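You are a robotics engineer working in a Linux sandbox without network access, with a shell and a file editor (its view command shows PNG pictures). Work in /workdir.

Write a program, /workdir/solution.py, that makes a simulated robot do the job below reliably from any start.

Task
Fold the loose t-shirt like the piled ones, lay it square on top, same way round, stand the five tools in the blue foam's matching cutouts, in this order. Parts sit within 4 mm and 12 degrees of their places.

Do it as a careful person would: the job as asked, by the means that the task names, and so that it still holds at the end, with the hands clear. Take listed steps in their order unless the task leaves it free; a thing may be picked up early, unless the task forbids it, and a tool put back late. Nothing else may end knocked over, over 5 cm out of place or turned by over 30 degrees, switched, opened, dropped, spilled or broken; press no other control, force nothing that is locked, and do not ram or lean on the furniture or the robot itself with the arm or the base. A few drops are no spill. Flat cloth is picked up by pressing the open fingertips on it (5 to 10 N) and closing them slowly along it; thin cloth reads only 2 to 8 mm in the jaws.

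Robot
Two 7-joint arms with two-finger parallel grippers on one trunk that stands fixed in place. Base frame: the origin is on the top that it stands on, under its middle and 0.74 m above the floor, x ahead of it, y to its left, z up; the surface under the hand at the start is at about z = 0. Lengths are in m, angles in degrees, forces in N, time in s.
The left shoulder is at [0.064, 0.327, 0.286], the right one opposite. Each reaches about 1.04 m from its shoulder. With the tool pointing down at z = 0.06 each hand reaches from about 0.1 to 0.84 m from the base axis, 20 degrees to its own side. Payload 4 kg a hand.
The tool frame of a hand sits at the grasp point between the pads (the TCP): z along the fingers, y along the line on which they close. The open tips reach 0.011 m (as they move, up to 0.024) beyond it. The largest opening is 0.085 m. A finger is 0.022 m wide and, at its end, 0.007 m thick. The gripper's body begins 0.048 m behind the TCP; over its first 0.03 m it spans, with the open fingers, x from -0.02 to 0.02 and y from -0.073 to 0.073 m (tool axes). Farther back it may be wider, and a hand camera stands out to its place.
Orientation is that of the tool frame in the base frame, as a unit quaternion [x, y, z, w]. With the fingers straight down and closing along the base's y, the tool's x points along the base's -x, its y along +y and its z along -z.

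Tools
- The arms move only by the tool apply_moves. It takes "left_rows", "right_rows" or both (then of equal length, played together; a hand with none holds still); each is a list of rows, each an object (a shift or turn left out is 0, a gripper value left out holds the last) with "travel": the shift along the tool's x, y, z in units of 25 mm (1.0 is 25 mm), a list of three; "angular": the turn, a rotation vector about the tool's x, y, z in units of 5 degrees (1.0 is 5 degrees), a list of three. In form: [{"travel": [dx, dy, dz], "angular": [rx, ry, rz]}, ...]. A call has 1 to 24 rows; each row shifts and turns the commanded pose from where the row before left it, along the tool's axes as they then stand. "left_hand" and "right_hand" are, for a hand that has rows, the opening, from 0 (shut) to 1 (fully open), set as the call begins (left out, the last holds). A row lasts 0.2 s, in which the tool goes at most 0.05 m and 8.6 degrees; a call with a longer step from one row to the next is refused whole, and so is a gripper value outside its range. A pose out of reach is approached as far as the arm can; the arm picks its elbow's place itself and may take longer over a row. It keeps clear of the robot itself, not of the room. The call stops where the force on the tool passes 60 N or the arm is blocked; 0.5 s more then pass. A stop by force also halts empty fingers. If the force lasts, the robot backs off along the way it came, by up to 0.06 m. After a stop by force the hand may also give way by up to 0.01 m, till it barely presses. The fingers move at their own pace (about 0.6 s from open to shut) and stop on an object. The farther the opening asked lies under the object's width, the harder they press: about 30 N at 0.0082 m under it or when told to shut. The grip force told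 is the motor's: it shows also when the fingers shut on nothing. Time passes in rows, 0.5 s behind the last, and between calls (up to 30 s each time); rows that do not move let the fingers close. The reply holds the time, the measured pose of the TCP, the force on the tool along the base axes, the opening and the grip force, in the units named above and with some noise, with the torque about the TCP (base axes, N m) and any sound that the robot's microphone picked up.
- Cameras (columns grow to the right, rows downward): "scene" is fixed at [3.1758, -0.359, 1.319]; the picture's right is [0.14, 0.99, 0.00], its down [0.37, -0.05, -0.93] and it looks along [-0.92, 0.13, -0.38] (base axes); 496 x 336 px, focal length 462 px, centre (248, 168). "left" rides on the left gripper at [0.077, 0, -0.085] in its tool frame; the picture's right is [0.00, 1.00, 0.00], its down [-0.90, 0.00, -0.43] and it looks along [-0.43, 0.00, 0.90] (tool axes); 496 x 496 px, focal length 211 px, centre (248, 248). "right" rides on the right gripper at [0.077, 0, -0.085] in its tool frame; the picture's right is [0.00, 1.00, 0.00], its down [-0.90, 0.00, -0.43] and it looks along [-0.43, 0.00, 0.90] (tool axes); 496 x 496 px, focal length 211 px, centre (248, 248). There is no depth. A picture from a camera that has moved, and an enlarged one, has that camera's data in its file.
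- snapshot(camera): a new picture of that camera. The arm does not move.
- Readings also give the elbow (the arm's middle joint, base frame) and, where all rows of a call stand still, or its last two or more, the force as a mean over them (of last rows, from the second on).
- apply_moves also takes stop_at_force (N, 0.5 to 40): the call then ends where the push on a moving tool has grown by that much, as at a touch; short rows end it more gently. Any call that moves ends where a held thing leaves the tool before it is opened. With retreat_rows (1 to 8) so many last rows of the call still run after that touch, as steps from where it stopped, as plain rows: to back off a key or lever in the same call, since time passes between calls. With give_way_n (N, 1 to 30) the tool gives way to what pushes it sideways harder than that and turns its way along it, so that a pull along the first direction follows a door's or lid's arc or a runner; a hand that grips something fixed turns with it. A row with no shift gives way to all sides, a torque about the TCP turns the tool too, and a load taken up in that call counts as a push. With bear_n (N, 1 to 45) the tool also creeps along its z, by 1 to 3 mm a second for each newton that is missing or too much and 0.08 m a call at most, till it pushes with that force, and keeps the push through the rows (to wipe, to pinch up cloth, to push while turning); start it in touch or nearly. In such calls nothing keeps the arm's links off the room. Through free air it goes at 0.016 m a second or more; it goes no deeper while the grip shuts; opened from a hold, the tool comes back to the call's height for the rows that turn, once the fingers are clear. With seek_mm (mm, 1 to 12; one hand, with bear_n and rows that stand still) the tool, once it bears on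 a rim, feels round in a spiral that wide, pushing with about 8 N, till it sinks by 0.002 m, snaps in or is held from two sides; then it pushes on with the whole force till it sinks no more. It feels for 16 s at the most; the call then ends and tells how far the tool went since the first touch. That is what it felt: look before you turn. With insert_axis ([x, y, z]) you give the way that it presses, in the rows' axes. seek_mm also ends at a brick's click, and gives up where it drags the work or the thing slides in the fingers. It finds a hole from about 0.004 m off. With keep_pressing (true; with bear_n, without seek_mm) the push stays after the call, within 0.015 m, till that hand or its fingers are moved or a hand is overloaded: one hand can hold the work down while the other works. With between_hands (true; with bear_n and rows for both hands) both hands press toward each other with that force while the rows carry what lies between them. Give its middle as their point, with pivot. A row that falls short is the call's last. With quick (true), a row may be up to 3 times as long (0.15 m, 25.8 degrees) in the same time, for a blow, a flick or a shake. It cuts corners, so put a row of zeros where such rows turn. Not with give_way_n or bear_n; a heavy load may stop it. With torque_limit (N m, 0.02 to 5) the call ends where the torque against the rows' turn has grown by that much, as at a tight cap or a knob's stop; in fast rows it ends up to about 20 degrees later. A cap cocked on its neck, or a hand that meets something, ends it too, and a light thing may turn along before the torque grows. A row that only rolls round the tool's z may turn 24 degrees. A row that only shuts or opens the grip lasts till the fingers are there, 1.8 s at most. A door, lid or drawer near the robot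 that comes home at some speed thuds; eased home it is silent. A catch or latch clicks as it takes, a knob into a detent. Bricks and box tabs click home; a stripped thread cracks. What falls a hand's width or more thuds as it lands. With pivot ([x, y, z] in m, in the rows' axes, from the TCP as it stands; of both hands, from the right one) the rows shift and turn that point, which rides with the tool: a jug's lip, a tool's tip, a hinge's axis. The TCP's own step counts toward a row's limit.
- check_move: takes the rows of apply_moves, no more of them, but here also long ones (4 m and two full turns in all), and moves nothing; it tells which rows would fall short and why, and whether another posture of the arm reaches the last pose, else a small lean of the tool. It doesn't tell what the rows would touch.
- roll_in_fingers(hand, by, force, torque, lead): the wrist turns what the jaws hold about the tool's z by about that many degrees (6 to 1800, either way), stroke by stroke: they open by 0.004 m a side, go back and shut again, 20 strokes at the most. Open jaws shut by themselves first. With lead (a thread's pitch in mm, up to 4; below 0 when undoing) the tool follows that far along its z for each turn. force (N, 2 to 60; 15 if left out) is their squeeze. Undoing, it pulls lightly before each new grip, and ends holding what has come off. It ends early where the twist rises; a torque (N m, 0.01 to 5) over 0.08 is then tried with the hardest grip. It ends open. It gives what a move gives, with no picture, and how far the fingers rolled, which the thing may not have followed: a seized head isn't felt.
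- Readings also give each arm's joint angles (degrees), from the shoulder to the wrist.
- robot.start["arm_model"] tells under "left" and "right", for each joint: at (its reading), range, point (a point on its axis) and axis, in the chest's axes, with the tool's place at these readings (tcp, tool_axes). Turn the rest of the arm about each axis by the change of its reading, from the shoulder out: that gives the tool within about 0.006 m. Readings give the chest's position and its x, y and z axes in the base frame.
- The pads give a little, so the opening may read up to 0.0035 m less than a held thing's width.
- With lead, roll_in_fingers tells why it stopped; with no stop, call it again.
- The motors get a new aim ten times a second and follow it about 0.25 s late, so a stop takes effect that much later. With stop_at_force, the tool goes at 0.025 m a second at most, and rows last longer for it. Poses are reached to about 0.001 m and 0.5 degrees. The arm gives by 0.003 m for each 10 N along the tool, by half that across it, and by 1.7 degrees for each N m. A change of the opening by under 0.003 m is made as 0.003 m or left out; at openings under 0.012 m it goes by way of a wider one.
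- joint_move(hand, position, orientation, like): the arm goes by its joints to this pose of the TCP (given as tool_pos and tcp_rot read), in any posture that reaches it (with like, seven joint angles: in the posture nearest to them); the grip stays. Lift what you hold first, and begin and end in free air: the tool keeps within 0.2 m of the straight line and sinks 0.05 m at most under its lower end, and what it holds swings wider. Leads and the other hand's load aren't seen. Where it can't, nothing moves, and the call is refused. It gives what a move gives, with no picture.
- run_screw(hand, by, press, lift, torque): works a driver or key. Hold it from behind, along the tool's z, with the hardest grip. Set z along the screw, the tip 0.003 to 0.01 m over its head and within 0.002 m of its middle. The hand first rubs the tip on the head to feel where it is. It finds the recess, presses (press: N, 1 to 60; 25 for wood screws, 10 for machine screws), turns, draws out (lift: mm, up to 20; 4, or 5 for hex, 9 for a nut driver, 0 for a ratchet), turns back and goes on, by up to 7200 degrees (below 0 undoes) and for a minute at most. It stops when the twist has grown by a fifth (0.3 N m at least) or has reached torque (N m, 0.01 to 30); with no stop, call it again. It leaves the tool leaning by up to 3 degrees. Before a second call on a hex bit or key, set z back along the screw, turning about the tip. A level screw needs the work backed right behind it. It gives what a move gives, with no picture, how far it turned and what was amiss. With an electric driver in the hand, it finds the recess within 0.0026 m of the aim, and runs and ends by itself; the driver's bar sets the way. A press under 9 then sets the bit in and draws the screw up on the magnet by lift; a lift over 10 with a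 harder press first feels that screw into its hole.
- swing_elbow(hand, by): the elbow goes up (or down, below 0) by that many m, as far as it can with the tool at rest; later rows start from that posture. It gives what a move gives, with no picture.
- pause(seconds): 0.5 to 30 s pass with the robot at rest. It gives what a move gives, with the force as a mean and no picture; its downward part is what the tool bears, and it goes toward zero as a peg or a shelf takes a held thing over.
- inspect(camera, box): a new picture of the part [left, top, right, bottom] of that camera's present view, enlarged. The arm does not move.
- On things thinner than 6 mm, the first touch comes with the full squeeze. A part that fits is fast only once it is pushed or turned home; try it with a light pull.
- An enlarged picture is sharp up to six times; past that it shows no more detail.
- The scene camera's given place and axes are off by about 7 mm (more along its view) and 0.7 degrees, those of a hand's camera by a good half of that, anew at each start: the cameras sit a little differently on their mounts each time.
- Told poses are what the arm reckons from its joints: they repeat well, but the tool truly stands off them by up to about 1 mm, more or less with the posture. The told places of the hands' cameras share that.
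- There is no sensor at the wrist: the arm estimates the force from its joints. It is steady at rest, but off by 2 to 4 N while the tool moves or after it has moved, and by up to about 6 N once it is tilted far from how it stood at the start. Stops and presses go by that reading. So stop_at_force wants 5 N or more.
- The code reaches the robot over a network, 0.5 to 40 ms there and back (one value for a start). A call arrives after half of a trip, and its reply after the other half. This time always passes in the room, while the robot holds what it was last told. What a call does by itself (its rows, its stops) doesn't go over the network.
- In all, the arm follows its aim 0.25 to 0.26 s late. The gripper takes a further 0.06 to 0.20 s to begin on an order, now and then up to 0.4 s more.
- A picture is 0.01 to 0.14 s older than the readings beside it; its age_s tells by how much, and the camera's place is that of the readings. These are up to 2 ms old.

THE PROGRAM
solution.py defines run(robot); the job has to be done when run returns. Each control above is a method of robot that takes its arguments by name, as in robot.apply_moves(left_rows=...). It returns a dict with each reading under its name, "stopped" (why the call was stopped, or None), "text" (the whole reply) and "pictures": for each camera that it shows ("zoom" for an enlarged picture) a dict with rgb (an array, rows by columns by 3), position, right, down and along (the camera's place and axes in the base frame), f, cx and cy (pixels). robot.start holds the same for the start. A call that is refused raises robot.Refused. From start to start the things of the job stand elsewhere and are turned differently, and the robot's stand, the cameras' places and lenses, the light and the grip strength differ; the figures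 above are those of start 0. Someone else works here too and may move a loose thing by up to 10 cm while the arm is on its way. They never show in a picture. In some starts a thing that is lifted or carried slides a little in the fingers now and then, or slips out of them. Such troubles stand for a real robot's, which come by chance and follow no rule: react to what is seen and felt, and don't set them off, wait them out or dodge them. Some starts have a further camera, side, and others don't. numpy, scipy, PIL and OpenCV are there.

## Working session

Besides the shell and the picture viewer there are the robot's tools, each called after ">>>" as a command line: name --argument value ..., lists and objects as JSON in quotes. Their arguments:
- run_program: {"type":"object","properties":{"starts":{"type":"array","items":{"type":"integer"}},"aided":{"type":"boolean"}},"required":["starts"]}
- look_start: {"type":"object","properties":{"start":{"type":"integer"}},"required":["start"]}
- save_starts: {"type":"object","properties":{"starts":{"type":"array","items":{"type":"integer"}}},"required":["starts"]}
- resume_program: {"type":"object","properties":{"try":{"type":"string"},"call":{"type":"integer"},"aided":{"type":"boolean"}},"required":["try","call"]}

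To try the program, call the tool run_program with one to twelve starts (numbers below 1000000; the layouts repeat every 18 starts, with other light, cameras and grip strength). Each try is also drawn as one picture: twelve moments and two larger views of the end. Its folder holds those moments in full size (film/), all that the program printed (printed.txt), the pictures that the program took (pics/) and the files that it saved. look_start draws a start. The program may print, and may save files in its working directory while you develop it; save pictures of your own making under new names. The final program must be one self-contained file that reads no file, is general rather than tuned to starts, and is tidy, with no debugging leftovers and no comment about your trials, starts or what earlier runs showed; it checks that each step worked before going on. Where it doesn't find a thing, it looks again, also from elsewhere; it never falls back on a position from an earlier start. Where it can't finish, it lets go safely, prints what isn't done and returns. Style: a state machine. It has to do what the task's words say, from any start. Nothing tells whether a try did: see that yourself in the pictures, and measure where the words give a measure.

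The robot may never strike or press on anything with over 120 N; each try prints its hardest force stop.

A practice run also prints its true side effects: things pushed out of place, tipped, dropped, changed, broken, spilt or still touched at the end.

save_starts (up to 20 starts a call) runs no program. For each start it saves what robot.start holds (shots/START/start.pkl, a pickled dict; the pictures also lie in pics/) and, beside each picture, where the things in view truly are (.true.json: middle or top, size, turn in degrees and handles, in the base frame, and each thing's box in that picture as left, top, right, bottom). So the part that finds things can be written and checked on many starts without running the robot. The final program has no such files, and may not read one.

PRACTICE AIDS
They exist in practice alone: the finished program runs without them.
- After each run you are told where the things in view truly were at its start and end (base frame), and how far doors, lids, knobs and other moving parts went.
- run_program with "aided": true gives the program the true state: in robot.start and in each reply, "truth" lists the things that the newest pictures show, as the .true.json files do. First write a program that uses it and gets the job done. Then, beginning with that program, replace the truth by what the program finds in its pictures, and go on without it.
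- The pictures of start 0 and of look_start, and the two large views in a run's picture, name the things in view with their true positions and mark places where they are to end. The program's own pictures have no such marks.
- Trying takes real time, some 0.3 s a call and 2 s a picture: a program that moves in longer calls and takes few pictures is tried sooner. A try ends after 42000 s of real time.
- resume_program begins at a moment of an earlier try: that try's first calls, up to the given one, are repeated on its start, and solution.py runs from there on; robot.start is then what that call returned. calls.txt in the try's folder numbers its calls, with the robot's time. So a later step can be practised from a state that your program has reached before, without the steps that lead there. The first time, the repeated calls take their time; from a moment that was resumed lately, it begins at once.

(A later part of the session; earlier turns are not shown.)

```bash
cd /workdir; ls; ls dev runs; cat dev/lib0.py
```

```text
dev
pics
runs
shots
solution.py
start0
v
dev:
e1.py
e2.py
fake.py
lib0.py
mk.py
mont.py
vis.py

runs:
002_start1
003_start0
004_start0
005_start3
006_start15
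006_start7
006_start8
006_start9
import time, pickle
import numpy as np, cv2
from scipy.spatial.transform import Rotation as Rot, Slerp
np.set_printoptions(precision=4, suppress=True, linewidth=160)
DOWN = np.diag([-1., 1., -1.])
def Rz(d): return Rot.from_euler('z', d, degrees=True).as_matrix()
def Ry(d): return Rot.from_euler('y', d, degrees=True).as_matrix()
def Rx(d): return Rot.from_euler('x', d, degrees=True).as_matrix()
def down(yaw=0.): return Rz(yaw) @ DOWN
def A(*v): return np.array(v, float)
class Bot:
    def __init__(s, robot):
        s.r = robot; s.last = robot.start; s.n = 0; s.t0=time.time(); s.truth=None
    def pos(s, h): return np.array(s.last[h + '_tool_pos'], float)
    def rot(s, h): return Rot.from_quat(s.last[h + '_tcp_rot']).as_matrix()
    def gap(s, h): return s.last[h + '_finger_gap']
    def force(s, h): return np.array(s.last[h + '_contact_force'])
    def note(s, rep, tag=''):
        if 'left_tool_pos' in rep: s.last = rep
        s.n += 1
        if rep.get('truth'): s.truth = rep['truth']
        if rep.get('stopped'): print('  STOPPED', tag, rep['stopped'])
        return rep
    def show(s, tag=''):
        L=s.last
        print(f"[{s.n}] {tag} t={L['t']} real={time.time()-s.t0:.0f}")
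        for h in ('left','right'):
            print('    ',h[0],s.pos(h),'gap',s.gap(h),'F',s.force(h),'gf',L[h+'_gripper_force'],'q',L[h+'_joint angles'])
    def rows(s, h, poses):
        p, R = s.pos(h), s.rot(h); out = []
        for q, Q in poses:
            out.append({'travel': (R.T @ (q - p) / .025).tolist(),
                        'angular': (Rot.from_matrix(R.T @ Q).as_rotvec(degrees=True) / 5).tolist()})
            p, R = q, Q
        return out
    def path(s, way, step=.04, turn=8., hands=None, hold=0, **kw):
        """way: list of dict hand->(pos,R or None)"""
        hs = sorted({h for w in way for h in w})
        cur = {h: (s.pos(h), s.rot(h)) for h in hs}; P = {h: [] for h in hs}
        for w in way:
            tgt = {}
            for h in hs:
                g = w.get(h, cur[h]); tgt[h] = (cur[h][0] if g[0] is None else np.array(g[0], float), cur[h][1] if g[1] is None else g[1])
            st=w.get('step',step) if False else step
            n = max(1, *[int(np.ceil(max(np.linalg.norm(tgt[h][0] - cur[h][0]) / st, np.degrees(Rot.from_matrix(cur[h][1].T @ tgt[h][1]).magnitude()) / turn)-1e-6)) for h in hs])
            for h in hs:
                rv = Rot.from_matrix(cur[h][1].T @ tgt[h][1]).as_rotvec()
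                for k in range(1, n + 1):
                    P[h].append((cur[h][0] + (tgt[h][0] - cur[h][0]) * k / n, cur[h][1] @ Rot.from_rotvec(rv * k / n).as_matrix()))
            cur = tgt
        for h in hs: P[h] += [P[h][-1]] * hold
        N = len(P[hs[0]])
        for i in range(0, N, 24):
            a = {h + '_rows': s.rows(h, P[h][i:i + 24]) for h in hs}
            if hands and i == 0: a.update({h + '_hand': v for h, v in hands.items()})
            rep = s.note(s.r.apply_moves(**a, **kw))
            if rep.get('stopped'): break
        return rep
    def go(s, left=None, right=None, **kw):
        return s.path([{h: v for h, v in (('left', left), ('right', right)) if v is not None}], **kw)
    def grip(s, n=1, **kw):
        hs = {h: kw.pop(h) for h in ('left', 'right') if h in kw}
        a = {h + '_rows': [{'travel': [0, 0, 0]}] * n for h in hs}; a.update({h + '_hand': v for h, v in hs.items()})
        return s.note(s.r.apply_moves(**a, **kw))
    def snap(s, cam, name=None):
        rep = s.note(s.r.snapshot(camera=cam)); p = rep['pictures'][cam]
        if name: save(name, p)
        return p
    def zoom(s, cam, box, name=None):
        rep = s.note(s.r.inspect(camera=cam, box=[int(b) for b in box])); p = rep['pictures']['zoom']
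        if name: save(name, p)
        return p
    def shirt(s):
        for t in s.truth or []:
            if t['name']=='crew t-shirt': print('   SHIRT',{k:v for k,v in t.items() if k not in('box','name')})
def save(name, p):
    pickle.dump({k:p[k] for k in p}, open(name + '.pkl', 'wb')); cv2.imwrite(name + '.png', np.asarray(p['rgb'])[..., ::-1])

SH = {'left': A(.06, .33, .286), 'right': A(.06, -.33, .286)}
def az(h, p): return np.degrees(np.arctan2(p[1]-SH[h][1], p[0]-SH[h][0]))
def out(a, tilt=0., roll=0.):
    """tool leaning outward along azimuth a; roll 0: camera on the outer (upper) side"""
    return Rz(a) @ Ry(-tilt) @ Rz(180+roll) @ DOWN
class Arm:
    def __init__(s, m):
        s.at=np.array(m['at']); s.pt=np.array(m['point'])+A(0,0,.2858); s.ax=np.array(m['axis']); s.ax/=np.linalg.norm(s.ax,axis=1)[:,None]
        s.tcp=np.array(m['tcp'])+A(0,0,.2858); s.R=np.array(m['tool_axes']).T; s.rng=np.array(m['range'])
    def fk(s,q):
        R=np.eye(3); t=np.zeros(3); P=[];X=[]
        for i in range(7):
            p=R@s.pt[i]+t; a=R@s.ax[i]; P.append(p); X.append(a)
            Q=Rot.from_rotvec(a*np.radians(q[i]-s.at[i])).as_matrix()
            R=Q@R; t=Q@(t-p)+p
        return R@s.tcp+t, R@s.R, np.array(P), np.array(X)
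    def ik(s,p,R,q0,lock3=True):
        q=np.array(q0,float)
        for it in range(60):
            c,C,P,X=s.fk(q)
            e=np.r_[p-c,.3*Rot.from_matrix(R@C.T).as_rotvec()]
            if np.linalg.norm(e)<2e-4: break
            J=np.vstack([np.cross(X,c-P).T,.3*X.T])
            if lock3: J[:,2]=0
            d=np.degrees(J.T@np.linalg.solve(J@J.T+1e-4*np.eye(6),e))
            q+=d*min(1,20/abs(d).max())
            q[[0,2,4,6]]=(q[[0,2,4,6]]+180)%360-180
            q=np.clip(q,s.rng[:,0],s.rng[:,1])
        return q,np.linalg.norm(e)
def posture(b,h,p,R):
    if not hasattr(b,'arm'): b.arm={k:Arm(v) for k,v in b.r.start['arm_model'].items()} if 'arm_model' in b.r.start else {k:Arm(v) for k,v in MODEL.items()}
    sg=-1 if h=='left' else 1
    w=p-.31*R[:,2]
    best=None
    for q7 in (0,120,-120):
        q,e=b.arm[h].ik(p,R,[sg*az(h,w),25,0,85,0,60,q7])
        if best is None or e<best[1]-1e-3: best=q,e
    return best
def jm(b,h,p,R):
    q,e=posture(b,h,p,R)
    if e>.003: print('  IK err',h,e,q)
    return b.note(b.r.joint_move(hand=h,position=list(map(float,p)),orientation=Rot.from_matrix(R).as_quat().tolist(),like=q.tolist()))
def look(b,h,c,a=None,tilt=25.5,roll=0):
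    """camera at c"""
    R=out(az(h,c) if a is None else a,tilt,roll)
    return jm(b,h,np.array(c)-R@A(.077,0,-.085),R)
MODEL={'left': {'at': [-44.31, 5.64, 23.38, 97.2, -2.31, 77.55, -111.95], 'range': [[-175.0, 175.0], [-126.0, 126.0], [-175.0, 175.0], [2.0, 145.0], [-175.0, 175.0], [-117.0, 117.0], [-175.0, 175.0]], 'point': [[0.06, 0.33, -0.1283], [0.0562, 0.3338, 0.0], [0.0666, 0.3528, 0.2094], [0.0873, 0.3649, 0.4185], [0.1691, 0.5513, 0.3736], [0.2079, 0.6472, 0.351], [0.2083, 0.6474, 0.1835]], 'axis': [[0.0, 0.0, -1.0], [-0.6986, 0.7155, 0.0], [0.0703, 0.0686, 0.9952], [-0.9238, 0.3809, 0.039], [0.3646, 0.9062, -0.2141], [-0.9278, 0.3732, -0.0005], [0.001, 0.0012, -1.0]], 'slides': [False, False, False, False, False, False, False], 'tcp': [0.2084, 0.6475, 0.0415], 'tool_axes': [[-1.0, -0.0006, -0.001], [-0.0006, 1.0, 0.0012], [0.001, 0.0012, -1.0]]}, 'right': {'at': [31.53, 29.88, -9.96, 78.53, 5.16, 72.05, 138.24], 'range': [[-175.0, 175.0], [-126.0, 126.0], [-175.0, 175.0], [2.0, 145.0], [-175.0, 175.0], [-117.0, 117.0], [-175.0, 175.0]], 'point': [[0.06, -0.33, -0.1283], [0.0628, -0.3346, 0.0], [0.1555, -0.2852, 0.1824], [0.2407, -0.2255, 0.3654], [0.3844, -0.0885, 0.3016], [0.4594, -0.0212, 0.2689], [0.4592, -0.0211, 0.1015]], 'axis': [[0.0, 0.0, 1.0], [-0.523, 0.8524, 0.0], [-0.4247, -0.2606, -0.867], [-0.6429, 0.7611, 0.0862], [-0.7091, -0.634, 0.3086], [-0.6664, 0.7456, 0.0006], [0.0007, -0.0002, 1.0]], 'slides': [False, False, False, False, False, False, False], 'tcp': [0.4591, -0.021, -0.0406], 'tool_axes': [[-1.0, -0.0006, 0.0007], [-0.0006, 1.0, 0.0002], [-0.0007, 0.0002, -1.0]]}}
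def tip(g): return .011+np.sqrt(.05706**2-(.0375-(.085-g)/2)**2)-.043
def proj(p,X):
    d=np.asarray(X,float)-p['position']; z=d@p['along']
    return np.stack([p['cx']+p['f']*(d@p['right'])/z,p['cy']+p['f']*(d@p['down'])/z],-1)
CAM={}
def watch(b,name,c=(.4,.25,.15),r=.6,cam='scene'):
    if cam not in CAM:
        CAM[cam]=b.r.start.get('pictures',{}).get(cam) or b.snap(cam)
    p=CAM[cam]; u=proj(p,c); k=p['f']*r/np.linalg.norm(np.array(c)-p['position']); H,W=p['rgb'].shape[:2]
    b.zoom(cam,[max(0,u[0]-k),max(0,u[1]-k*.68),min(W,u[0]+k),min(H,u[1]+k*.68)],name); b.shirt()
def still(b,hs,n,**kw):
    a={h+'_rows':[{'travel':[0,0,0]}]*n for h in hs}
    return b.note(b.r.apply_moves(**a,**kw))

L1,L2,L3=.4208,.3143,.3095
def nrm(v): return v/np.linalg.norm(v)
def U(a): return A(np.cos(np.radians(a)),np.sin(np.radians(a)),0)
TILTS=np.arange(-40,90.1,.25)
def lean(h,p,reach=L3+.024):
    """least outward lean with which the fingertip gets to p"""
    r=np.hypot(*(p-SH[h])[:2]); t=np.radians(TILTS)
    wr=r-reach*np.sin(t); wz=p[2]+reach*np.cos(t)-.286; d=np.hypot(wr,wz)
    q4=np.degrees(np.arccos(np.clip((d*d-L1*L1-L2*L2)/(2*L1*L2),-1,1)))
    fore=np.degrees(np.arctan2(wr,wz)+np.arccos(np.clip((d*d+L2*L2-L1*L1)/(2*d*L2),-1,1)))
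    q6=180-TILTS-fore
    bad=np.maximum(0,d-.715)*500+np.maximum(0,q4-138)+np.maximum(0,abs(q6)-106)+np.maximum(0,.06-wr)*100
    return TILTS[np.argmin(bad*20+abs(TILTS))]
def tool(h,p,c,lv=None):
    """fingertip at p, camera toward azimuth c; lv: lean vector in degrees (xy) or None for the least one -> TCP pose"""
    if lv is None: lv=lean(h,p)*U(az(h,p))
    R=Rot.from_rotvec(A(lv[1],-lv[0],0),degrees=True).as_matrix()@Rz(c+180)@DOWN
    return p-.024*R[:,2],R
def tipof(b,h): return b.pos(h)+.024*b.rot(h)[:,2]
def state(b,h):
    R=b.rot(h); z=R[:,2]; t=np.degrees(np.arccos(np.clip(-z[2],-1,1))); lv=A(z[0],z[1],0); lv=lv/max(1e-9,np.linalg.norm(lv))*t
    X=Rot.from_rotvec(A(lv[1],-lv[0],0),degrees=True).as_matrix().T@R[:,0]; p=tipof(b,h)
    c=np.degrees(np.arctan2(X[1],X[0])); a=az(h,p); c=a+(c-a+180)%360-180
    return p,c,lv
def plan(start,way,step,turn=8.):
    """way: list of {hand:(tip, c[, lean])}; 'step' key optional"""
    hs=sorted({h for w in way for h in w if h!='step'}); cur={h:start[h] for h in hs}; P={h:[] for h in hs}
    for w in way:
        tg={}
        for h in hs:
            g=w.get(h)
            if g is None: tg[h]=cur[h]+(False,) ; continue
            p=np.array(g[0],float); c=cur[h][1] if g[1] is None else g[1]; auto=len(g)<3 or g[2] is None
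            tg[h]=(p,c,lean(h,p)*U(az(h,p)) if auto else np.array(g[2],float),auto)
        def at(h,s):
            p0,c0,l0=cur[h]; p1,c1,l1,auto=tg[h]; p=p0+(p1-p0)*s
            if auto: lv=lean(h,p)*U(az(h,p))+(1-s)*(l0-lean(h,p0)*U(az(h,p0)))
            else: lv=l0+(l1-l0)*s
            return tool(h,p,c0+(c1-c0)*s,lv)
        S=np.linspace(0,1,41); cost=np.zeros(40)
        for h in hs:
            Q=[at(h,s) for s in S]
            cost=np.maximum(cost,[max(np.linalg.norm(a[0]-c[0])/w.get('step',step),np.degrees(Rot.from_matrix(a[1].T@c[1]).magnitude())/turn) for a,c in zip(Q,Q[1:])])
        cum=np.r_[0,np.cumsum(cost+1e-9)]; n=max(1,int(np.ceil(cum[-1]-1e-3)))
        for s in np.interp(np.arange(1,n+1)/n*cum[-1],cum,S):
            for h in hs: P[h].append(at(h,s))
        cur={h:tg[h][:3] for h in hs}
    return P
def run_way(b,way,step=.04,hands=None,hold=0,tag='',**kw):
    P=plan({h:state(b,h) for h in('left','right')},way,step,7.5); hs=list(P)
    for h in hs: P[h]+=[P[h][-1]]*hold
    N=len(P[hs[0]])
    for i in range(0,N,24):
        a={h+'_rows':b.rows(h,P[h][i:i+24]) for h in hs}
        if hands and i==0: a.update({h+'_hand':v for h,v in hands.items()})
        rep=b.note(b.r.apply_moves(**a,**kw),tag)
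        if rep.get('stopped'): break
        e={h:np.linalg.norm(b.pos(h)-P[h][min(N,i+24)-1][0]) for h in hs}
        if max(e.values())>.015: print('  SHORT',tag,e,rep['text'][:200] if not rep['text'].startswith('t:') else '', rep['text'][-200:]); b.show()
    return rep
def brief(b,tag):
    print(f"[{b.n}] {tag} t={b.last['t']} real={time.time()-b.t0:.0f}",*[f"| {h[0]} {tipof(b,h).round(3)} g{b.gap(h)*1000:.1f} F{b.force(h)} gf{b.last[h+'_gripper_force']} q{np.round(b.last[h+'_joint angles']).astype(int)}" for h in('left','right')],flush=True)
def near_roll(h,p,c,period=180,prefer=0):
    a=az(h,p); return a+prefer+(c-a-prefer+period/2)%period-period/2
def things(b,name): return [t for t in b.truth if t['name']==name]
def shirt(b): return things(b,'crew t-shirt')[0]
def pinch(b,T,mode='bear',op=.5,z=.007,force=7):
    hs=list(T)
    run_way(b,[{h:(A(*T[h][0][:2],.07),)+tuple(T[h][1:]) for h in hs},{**{h:(A(*T[h][0][:2],z),)+tuple(T[h][1:]) for h in hs},'step':.025}],step=.048,hands={h:op for h in hs},tag='approach')
    still(b,hs,4,bear_n=force); brief(b,'bear')
    if mode=='bear': still(b,hs,2,bear_n=force,**{h+'_hand':0 for h in hs})
    else: still(b,hs,2,**{h+'_hand':0 for h in hs})
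    brief(b,'shut')
def stretch(b,f=6,d=.05):
    pl,pr=tipof(b,'left'),tipof(b,'right'); u=nrm((pl-pr)*A(1,1,0))
    b.go(left=(b.pos('left')+u*d,None),right=(b.pos('right')-u*d,None),step=.005,stop_at_force=f); brief(b,'stretch')
    return np.linalg.norm(tipof(b,'left')-tipof(b,'right'))
def survey(b,name):
    run_way(b,[{'left':(A(.45,.32,.38),0),'right':(A(.45,-.12,.38),0)}],step=.048,hands={'left':1,'right':1},tag='survey')
    b.snap('left',name+'l'); b.snap('right',name+'r'); b.shirt(); brief(b,name)
def move_tool(b,h,t,dest,c_to):
    p=A(*t['centre'][:2],0); H=t['size'][2]; w=t['size'][1]
    c=t['yaw'] if t['size'][0]>t['size'][1]+.002 else 0
    c=near_roll(h,p,c); zt=min(H-.016,.028) if H>.04 else .012
    run_way(b,[{h:(p+A(0,0,.16),c)},{h:(p+A(0,0,zt+.0),c)}],step=.048,hands={h:min(1,(w+.025)/.085)})
    b.grip(**{h:0}); 
    c2=near_roll(h,dest,c_to)
    run_way(b,[{h:(p+A(0,0,.12),c)},{h:(dest+A(0,0,.12),c2)},{h:(dest+A(0,0,zt+.02),c2)},{h:(dest+A(0,0,zt+.0005),c2),'step':.01}],step=.048)
    b.grip(**{h:min(1,(w+.015)/.085)})
    run_way(b,[{h:(dest+A(0,0,.16),c2)}],step=.048)
def prepare(b):
    T={t['name']:t for t in b.r.start['truth']}
    jm(b,'left',*tool('left',A(.42,.55,.3),30)); jm(b,'right',*tool('right',A(.42,-.15,.3),20))
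    b.snap('left','il'); T.update({t['name']:t for t in b.truth}); b.snap('right','ir'); T.update({t['name']:t for t in b.truth})
    for n,x in sorted(zip(['earplug jar','pocket tape','pocket level'],[.33,.42,.53]),key=lambda a:T[a[0]]['centre'][1]):
        move_tool(b,'right',T[n],A(x,-.36,0),0)
    for n,y in zip(['lockout padlock','penlight'],[.95,.87]):
        if T[n]['centre'][1]<.64: move_tool(b,'left',T[n],A(.53,y-.04,0)+A(-.0,0,0),0) if False else move_tool(b,'left',T[n],A(-.05,y-.05,0),90)
    p=A(.40,-.105,0)
    run_way(b,[{'right':(p+A(0,0,.15),0)},{'right':(p+A(0,0,-.006),0)},{'right':(p+A(-.175,0,-.006),0),'step':.02},{'right':(p+A(-.165,0,.15),0)}],step=.048,hands={'right':1})
    brief(b,'prepared'); return T
```

```bash
cd /workdir; cat dev/e2.py; cat dev/mk.py; cat dev/fake.py; cat dev/vis.py; cat dev/mont.py
```

```text
def both(C,v,w,z,c): return {'left':(C+v*w/2+A(0,0,z),c),'right':(C-v*w/2+A(0,0,z),c)}
def s1_way(mode,w):
    if mode=='diag':
        u,v,c=U(45),U(135),45; C=A(.335,-.045,0); legs=[(.31,.34),(.22,.25),(.46,.012)]
    else:
        u,v,c=U(0),U(90),0; C=A(.28,.03,0); legs=[(.20,.45),(.055,.305),(.30,.012)]
    return [both(C,v,w,.69,c)],[both(C+u*.02,v,w,.635,c)]+[both(C+u*s,v,w,z,c) for s,z in legs],u,v,c
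def s2_way(mode,w,y=.09,back=.266):
    C=A(0,y,0); v=U(90)
    if mode=='diag': xs=[.29,.31,.585,.585-back]
    else: xs=[.575,.555,.28,.28+back]
    return [both(C+A(xs[0],0,0),v,w,.585,90)],[both(C+A(x,0,0),v,w,z,90) for x,z in zip(xs[1:],[.54,back,.008])],xs
def s3_way(w):
    C=A(0,.1,0); v=U(90)
    def at(x,z):
        d=both(C+A(x,0,0),v,w,z,0); return {'left':(d['left'][0],-90),'right':(d['right'][0],90)}
    return [at(.19,.38)],[at(.21,.34),at(.555,.012)]
VAR={0:('diag','bear',.03),1:('straight','bear',.03),3:('diag','plain',.03),4:('straight','plain',.03),7:('diag','bear',.045),13:('straight','bear',.045),14:('diag','bear',.02),43:('straight','bear',.02)}
def run(robot):
    import os
    b=Bot(robot); print(os.getcwd())
    key=tuple(np.round(robot.start['left_tool_pos'],3)); mode,pm,step=VAR[KEYS[key]]; print('VAR',mode,pm,step)
    T=prepare(b); S=T['crew t-shirt']; cr,cl=np.array(S['own_corners'][:2]); v=nrm((cl-cr)*A(1,1,0)); u=A(v[1],-v[0],0); c0=np.degrees(np.arctan2(u[1],u[0]))
    pl=cl-v*.012-u*.018; pr=cr+v*.012-u*.012
    run_way(b,[{'left':(A(*pl[:2],.16),c0),'right':(A(*pr[:2],.16),c0)}],step=.048)
    pinch(b,{'left':(pl,c0),'right':(pr,c0)},pm)
    M=(pl+pr)/2*A(1,1,0)
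    run_way(b,[both(M,v,.37,.06,c0),both(M-u*.06,v,.41,.3,c0)],step=.045,tag='lift'); w=stretch(b)-.008; print('w',w)
    up,dn,u,v,c=s1_way(mode,w)
    run_way(b,up,step=.045,hold=2,tag='hang'); brief(b,'hang'); watch(b,'h1',(.35,.05,.35),.7)
    run_way(b,dn,step=step,tag='drape'); brief(b,'draped')
    b.grip(left=.5,right=.5)
    run_way(b,[{h:(tipof(b,h)+A(0,0,.08),None) for h in('left','right')}],step=.045)
    survey(b,'s1'); watch(b,'w1',(.4,.1,.05),.55)
    S=shirt(b); cr,cl=np.array(S['own_corners'][:2]); nk=np.array(S['neck'])
    if mode=='diag': ps=nk+v*.143+u*.034; ph=cl-v*.103-u*.02
    else: ps=nk-v*.143+u*.034; ph=cr+v*.103-u*.02
    ps[2]=ph[2]=0; print('A line',ps,ph)
    cs=c if mode=='diag' else 180
    if mode=='straight': cs=0
    run_way(b,[{'left':(ph+A(0,0,.2),c),'right':(ps+A(0,0,.2),cs)}],step=.048)
    pinch(b,{'left':(ph,c),'right':(ps,cs)},pm); b.snap('left','p2l'); b.snap('right','p2r')
    M=(ps+ph)/2; d=nrm(ph-ps); a=np.degrees(np.arctan2(d[1],d[0])); w0=np.linalg.norm(ph-ps); a2=(a+90)/2
    run_way(b,[both(M,d,w0,.1,c),both((M+A(.42,.09,0))/2,U(a2),(w0+.56)/2,.28,(c+90)/2),both(A(.42,.09,0),U(90),.56,.45,90)],step=.045,tag='lift2'); brief(b,'lift2')
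    w=stretch(b)-.004; print('w',w)
    up,dn,xs=s2_way(mode,w)
    run_way(b,up,step=.035,hold=3,tag='hang'); brief(b,'hang2'); watch(b,'h2',(.4,.09,.3),.65)
    run_way(b,dn,step=step,tag='drape2'); brief(b,'draped2'); watch(b,'d2',(.4,.1,.05),.55)
    b.grip(left=.5,right=.5)
    run_way(b,[{h:(tipof(b,h)+A(0,0,.08),None) for h in('left','right')}],step=.045)
    survey(b,'s2'); watch(b,'w2',(.4,.1,.05),.55)
    ys=.09-w/2+.305; lo,hi=sorted(xs[2:])
    if mode=='diag': lo-=.018
    else: hi+=.018
    pl=A(lo+.022,ys,0); pr=A(hi-.022,ys,0); ll=A(8,0,0); lr=A(-8,0,0)
    run_way(b,[{'left':(pl+A(0,.1,.25),0,ll),'right':(pr+A(0,-.12,.25),180,lr)},{'left':(pl+A(0,0,.12),0,ll),'right':(pr+A(0,0,.12),180,lr)}],step=.048)
    pinch(b,{'left':(pl,0,ll),'right':(pr,180,lr)},pm,z=.011); b.snap('left','p3l'); b.snap('right','p3r')
    w=pr[0]-pl[0]; M=(pl+pr)/2
    def at(M,a,z): 
        d=both(M,U(180+a),w+.004,z,0); return {'left':(d['left'][0],a,8*U(a)),'right':(d['right'][0],180+a,-8*U(a))}
    run_way(b,[at(M,0,.38),at(M-A(.05,0,0),-30,.385),at(M-A(.12,0,0),-60,.385),at(A(.19,.1,0),-90,.38)],step=.04,hold=3,tag='lift3'); brief(b,'hang3'); watch(b,'h3',(.3,.1,.2),.45)
    run_way(b,[at(A(.21,.1,0),-90,.34),at(A(.555,.1,0),-90,.012)],step=step,tag='drape3'); brief(b,'draped3')
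    b.grip(left=.5,right=.5)
    run_way(b,[{h:(tipof(b,h)+A(0,0,.15),None) for h in('left','right')}],step=.045)
    survey(b,'s3'); watch(b,'w3',(.4,.1,.03),.35)
def dry(f):
    global shirt
    mode=VAR[KEYS[tuple(np.round(f.start['left_tool_pos'],3))]][0]
    shirt=lambda b: {'own_corners':[[.85,.12,0],[.50,.465,0]],'neck':[.35,-.03,0]} if mode=='diag' else {'own_corners':[[.6,-.21,0],[.6,.27,0]],'neck':[.3,.03,0]}
import sys,pickle,glob,numpy as np
K={}
for f in glob.glob('/workdir/shots/*/start.pkl'):
    d=pickle.load(open(f,'rb')); K[tuple(float(x) for x in np.round(d['left_tool_pos'],3))]=int(f.split('/')[-2])
open('/workdir/solution.py','w').write(''.join(open('/workdir/dev/'+f).read()+'\n' for f in sys.argv[1:])+'KEYS='+repr(K)+'\n')
"""kinematic stand-in for dry runs: min-norm IK, prints joint-limit and clearance problems"""
import sys,pickle,json,glob,numpy as np,importlib.util,os
from scipy.spatial.transform import Rotation as Rot
sys.path.insert(0,'/workdir/dev')
import lib0
def segd(a,b,c,d):
    s=np.linspace(0,1,12)[:,None]; P=a+(b-a)*s; Q=c+(d-c)*s
    return np.linalg.norm(P[:,None]-Q[None],axis=2).min()
class Fake:
    class Refused(Exception): pass
    def __init__(s,n):
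        s.start=pickle.load(open(f'/workdir/shots/{n}/start.pkl','rb')); T={}
        for f in glob.glob(f'/workdir/shots/{n}/pics/*.true.json'):
            for t in json.load(open(f))['things']: T[t['name']]=t
        s.truth=list(T.values()); s.start['truth']=s.truth
        s.arm={h:lib0.Arm(m) for h,m in s.start['arm_model'].items()}; s.q={h:np.array(s.start[h+'_joint angles']) for h in s.arm}
        s.p={h:s.arm[h].fk(s.q[h])[:2] for h in s.arm}; s.t=0; s.g={'left':.085,'right':.085}; s.n=0
    def rep(s,**k):
        s.n+=1; r={'t':round(s.t,1),'stopped':None,'text':'t:','truth':s.truth,'pictures':{**s.start['pictures'],'zoom':s.start['pictures']['left']}}
        for h in s.arm:
            r.update({h+'_tool_pos':s.p[h][0].tolist(),h+'_tcp_rot':Rot.from_matrix(s.p[h][1]).as_quat().tolist(),h+'_contact_force':[0,0,0],h+'_ft_torque':[0,0,0],h+'_finger_gap':s.g[h],h+'_gripper_force':0,h+'_joint angles':s.q[h].tolist()})
        return r
    def snapshot(s,**k): return s.rep()
    inspect=pause=snapshot
    def joint_move(s,hand,position,orientation,like=None):
        R=Rot.from_quat(orientation).as_matrix(); s.q[hand],e=s.arm[hand].ik(np.array(position),R,like); s.p[hand]=(np.array(position),R); s.t+=6; return s.rep()
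    def caps(s,h):
        c,R,P,X=s.arm[h].fk(s.q[h]); z=R[:,2]; x=R[:,0]; y=R[:,1]
        return {'col':(P[1]*[1,1,0],P[1],.048),'up':(P[1],P[3],.048),'fore':(P[3],P[5],.045),'wr':(P[5],c-.13*z,.045),'body':(c-.075*z-.035*y,c-.075*z+.035*y,.035),'fing':(c-.05*z,c+.015*z,.015),'cam':(c+.07*x-.11*z-.035*y,c+.07*x-.11*z+.035*y,.022)}
    def apply_moves(s,**k):
        n=max(len(k.get(h+'_rows') or []) for h in s.arm); assert n<=24; msg={}
        for i in range(n):
            for h in s.arm:
                if k.get(h+'_rows'):
                    r=k[h+'_rows'][i]; tr=np.array(r.get('travel',[0,0,0]))*.025; an=np.array(r.get('angular',[0,0,0]))*5
                    lim=3 if k.get('quick') else 1
                    assert np.linalg.norm(tr)<=.05*lim and np.linalg.norm(an)<=8.6*lim,(tr,an)
                    if k.get('stop_at_force') and i>3: continue
                    p,R=s.p[h]; s.p[h]=(p+R@tr,R@Rot.from_rotvec(an,degrees=True).as_matrix())
                    q0=s.q[h].copy(); q0[2]*=.9
                    s.q[h],e=s.arm[h].ik(*s.p[h],q0,False)
                    if e>.002: msg[h+' ik']=(round(e,3),s.p[h][0].round(2),s.q[h].round())
                    if abs(s.q[h]-q0).max()>25: msg[h+' jump']=(s.p[h][0].round(2),q0.round(),s.q[h].round())
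            C={h:s.caps(h) for h in s.arm}; mast=(np.array([-.03,0,0]),np.array([-.06,0,.85]),.03)
            pairs=[(a+'L-'+c+'R',C['left'][a],C['right'][c]) for a in C['left'] for c in C['right']]+[(a+h[0]+'-mast',C[h][a],mast) for h in C for a in C[h]]+[(a+h[0]+'-own',C[h][a],C[h][o]) for h in C for a in('wr','body','cam') for o in ('col','up')]
            for nm,a,c in pairs:
                d=segd(a[0],a[1],c[0],c[1])-a[2]-c[2]
                if d<.03 and d<msg.get(nm,1): msg[nm]=round(d,3)
        for h in s.arm:
            if k.get(h+'_hand') is not None: s.g[h]=max(.004,.085*k[h+'_hand'])
        s.t+=.2*n+.5
        if msg: print('   !!',s.n+1,msg)
        return s.rep()
if __name__=='__main__':
    os.makedirs('/tmp/dry',exist_ok=True); os.chdir('/tmp/dry')
    sp=importlib.util.spec_from_file_location('sol','/workdir/solution.py'); m=importlib.util.module_from_spec(sp); sp.loader.exec_module(m)
    for n in sys.argv[1:]:
        f=Fake(int(n))
        if hasattr(m,'dry'): m.dry(f)
        m.run(f)
import pickle,numpy as np,cv2
def L(f): return pickle.load(open(f,'rb'))
def proj(p,X):
    d=np.asarray(X,float)-p['position']; z=d@p['along']
    return np.stack([p['cx']+p['f']*(d@p['right'])/z,p['cy']+p['f']*(d@p['down'])/z],-1),z
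def rect(p,x0=-.3,x1=.8,y0=-.5,y1=1.1,res=.001,z=0,grid=True):
    # image: up = +x, left = +y
    xs=np.arange(x1,x0,-res); ys=np.arange(y1,y0,-res)
    X=np.stack(np.broadcast_arrays(xs[:,None],ys[None,:],z),-1)
    uv,d=proj(p,X); uv=(uv-.5).astype(np.float32); uv[d<=0]=-10
    im=cv2.remap(np.asarray(p['rgb']),uv[...,0],uv[...,1],cv2.INTER_CUBIC)
    if grid:
        ov=im.copy()
        for x in np.arange(np.ceil(x0*10)/10,x1+1e-6,.1):
            r=int(round((x1-x)/res)); cv2.line(ov,(0,r),(im.shape[1],r),(0,255,255),1); cv2.putText(im,f'{x:.1f}',(2,r-2),0,.45,(0,255,255),1);cv2.putText(ov,f'{x:.1f}',(2,r-2),0,.45,(0,255,255),1)
        for y in np.arange(np.ceil(y0*10)/10,y1+1e-6,.1):
            c=int(round((y1-y)/res)); cv2.line(ov,(c,0),(c,im.shape[0]),(0,255,255),1); cv2.putText(im,f'{y:.1f}',(c+2,12),0,.45,(0,255,255),1);cv2.putText(ov,f'{y:.1f}',(c+2,12),0,.45,(0,255,255),1)
        im=cv2.addWeighted(im,.65,ov,.35,0)
    return im
def W(f,im): cv2.imwrite(f,np.ascontiguousarray(im[...,::-1]))
def tile(ims,n):
    h=max(i.shape[0] for i in ims); w=max(i.shape[1] for i in ims)
    ims=[np.pad(i,((0,h-i.shape[0]),(0,w-i.shape[1]),(0,0))) for i in ims]
    while len(ims)%n: ims.append(np.zeros_like(ims[0]))
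    return np.vstack([np.hstack(ims[i:i+n]) for i in range(0,len(ims),n)])
def lab(im,t):
    im=np.ascontiguousarray(im).copy(); cv2.putText(im,t,(30,30),0,.6,(0,0,0),4); cv2.putText(im,t,(30,30),0,.6,(255,255,0),1); return im
import pickle, numpy as np, cv2, sys
def load(s): return pickle.load(open(f'/workdir/shots/{s}/start.pkl','rb'))
for g in range(3):
    rows=[]
    for s in range(g*6,g*6+6):
        d=load(s); P=d['pictures']
        a=P['right']['rgb'][:330]; b=P['left']['rgb'][:330]
        im=np.hstack([a,b]).copy()
        cv2.putText(im,str(s),(5,25),0,0.9,(255,255,0),2)
        rows.append(im)
    m=np.vstack([np.hstack(rows[i:i+2]) for i in range(0,6,2)])
    cv2.imwrite(f'/workdir/v/m{g}.png',m[...,::-1])
```

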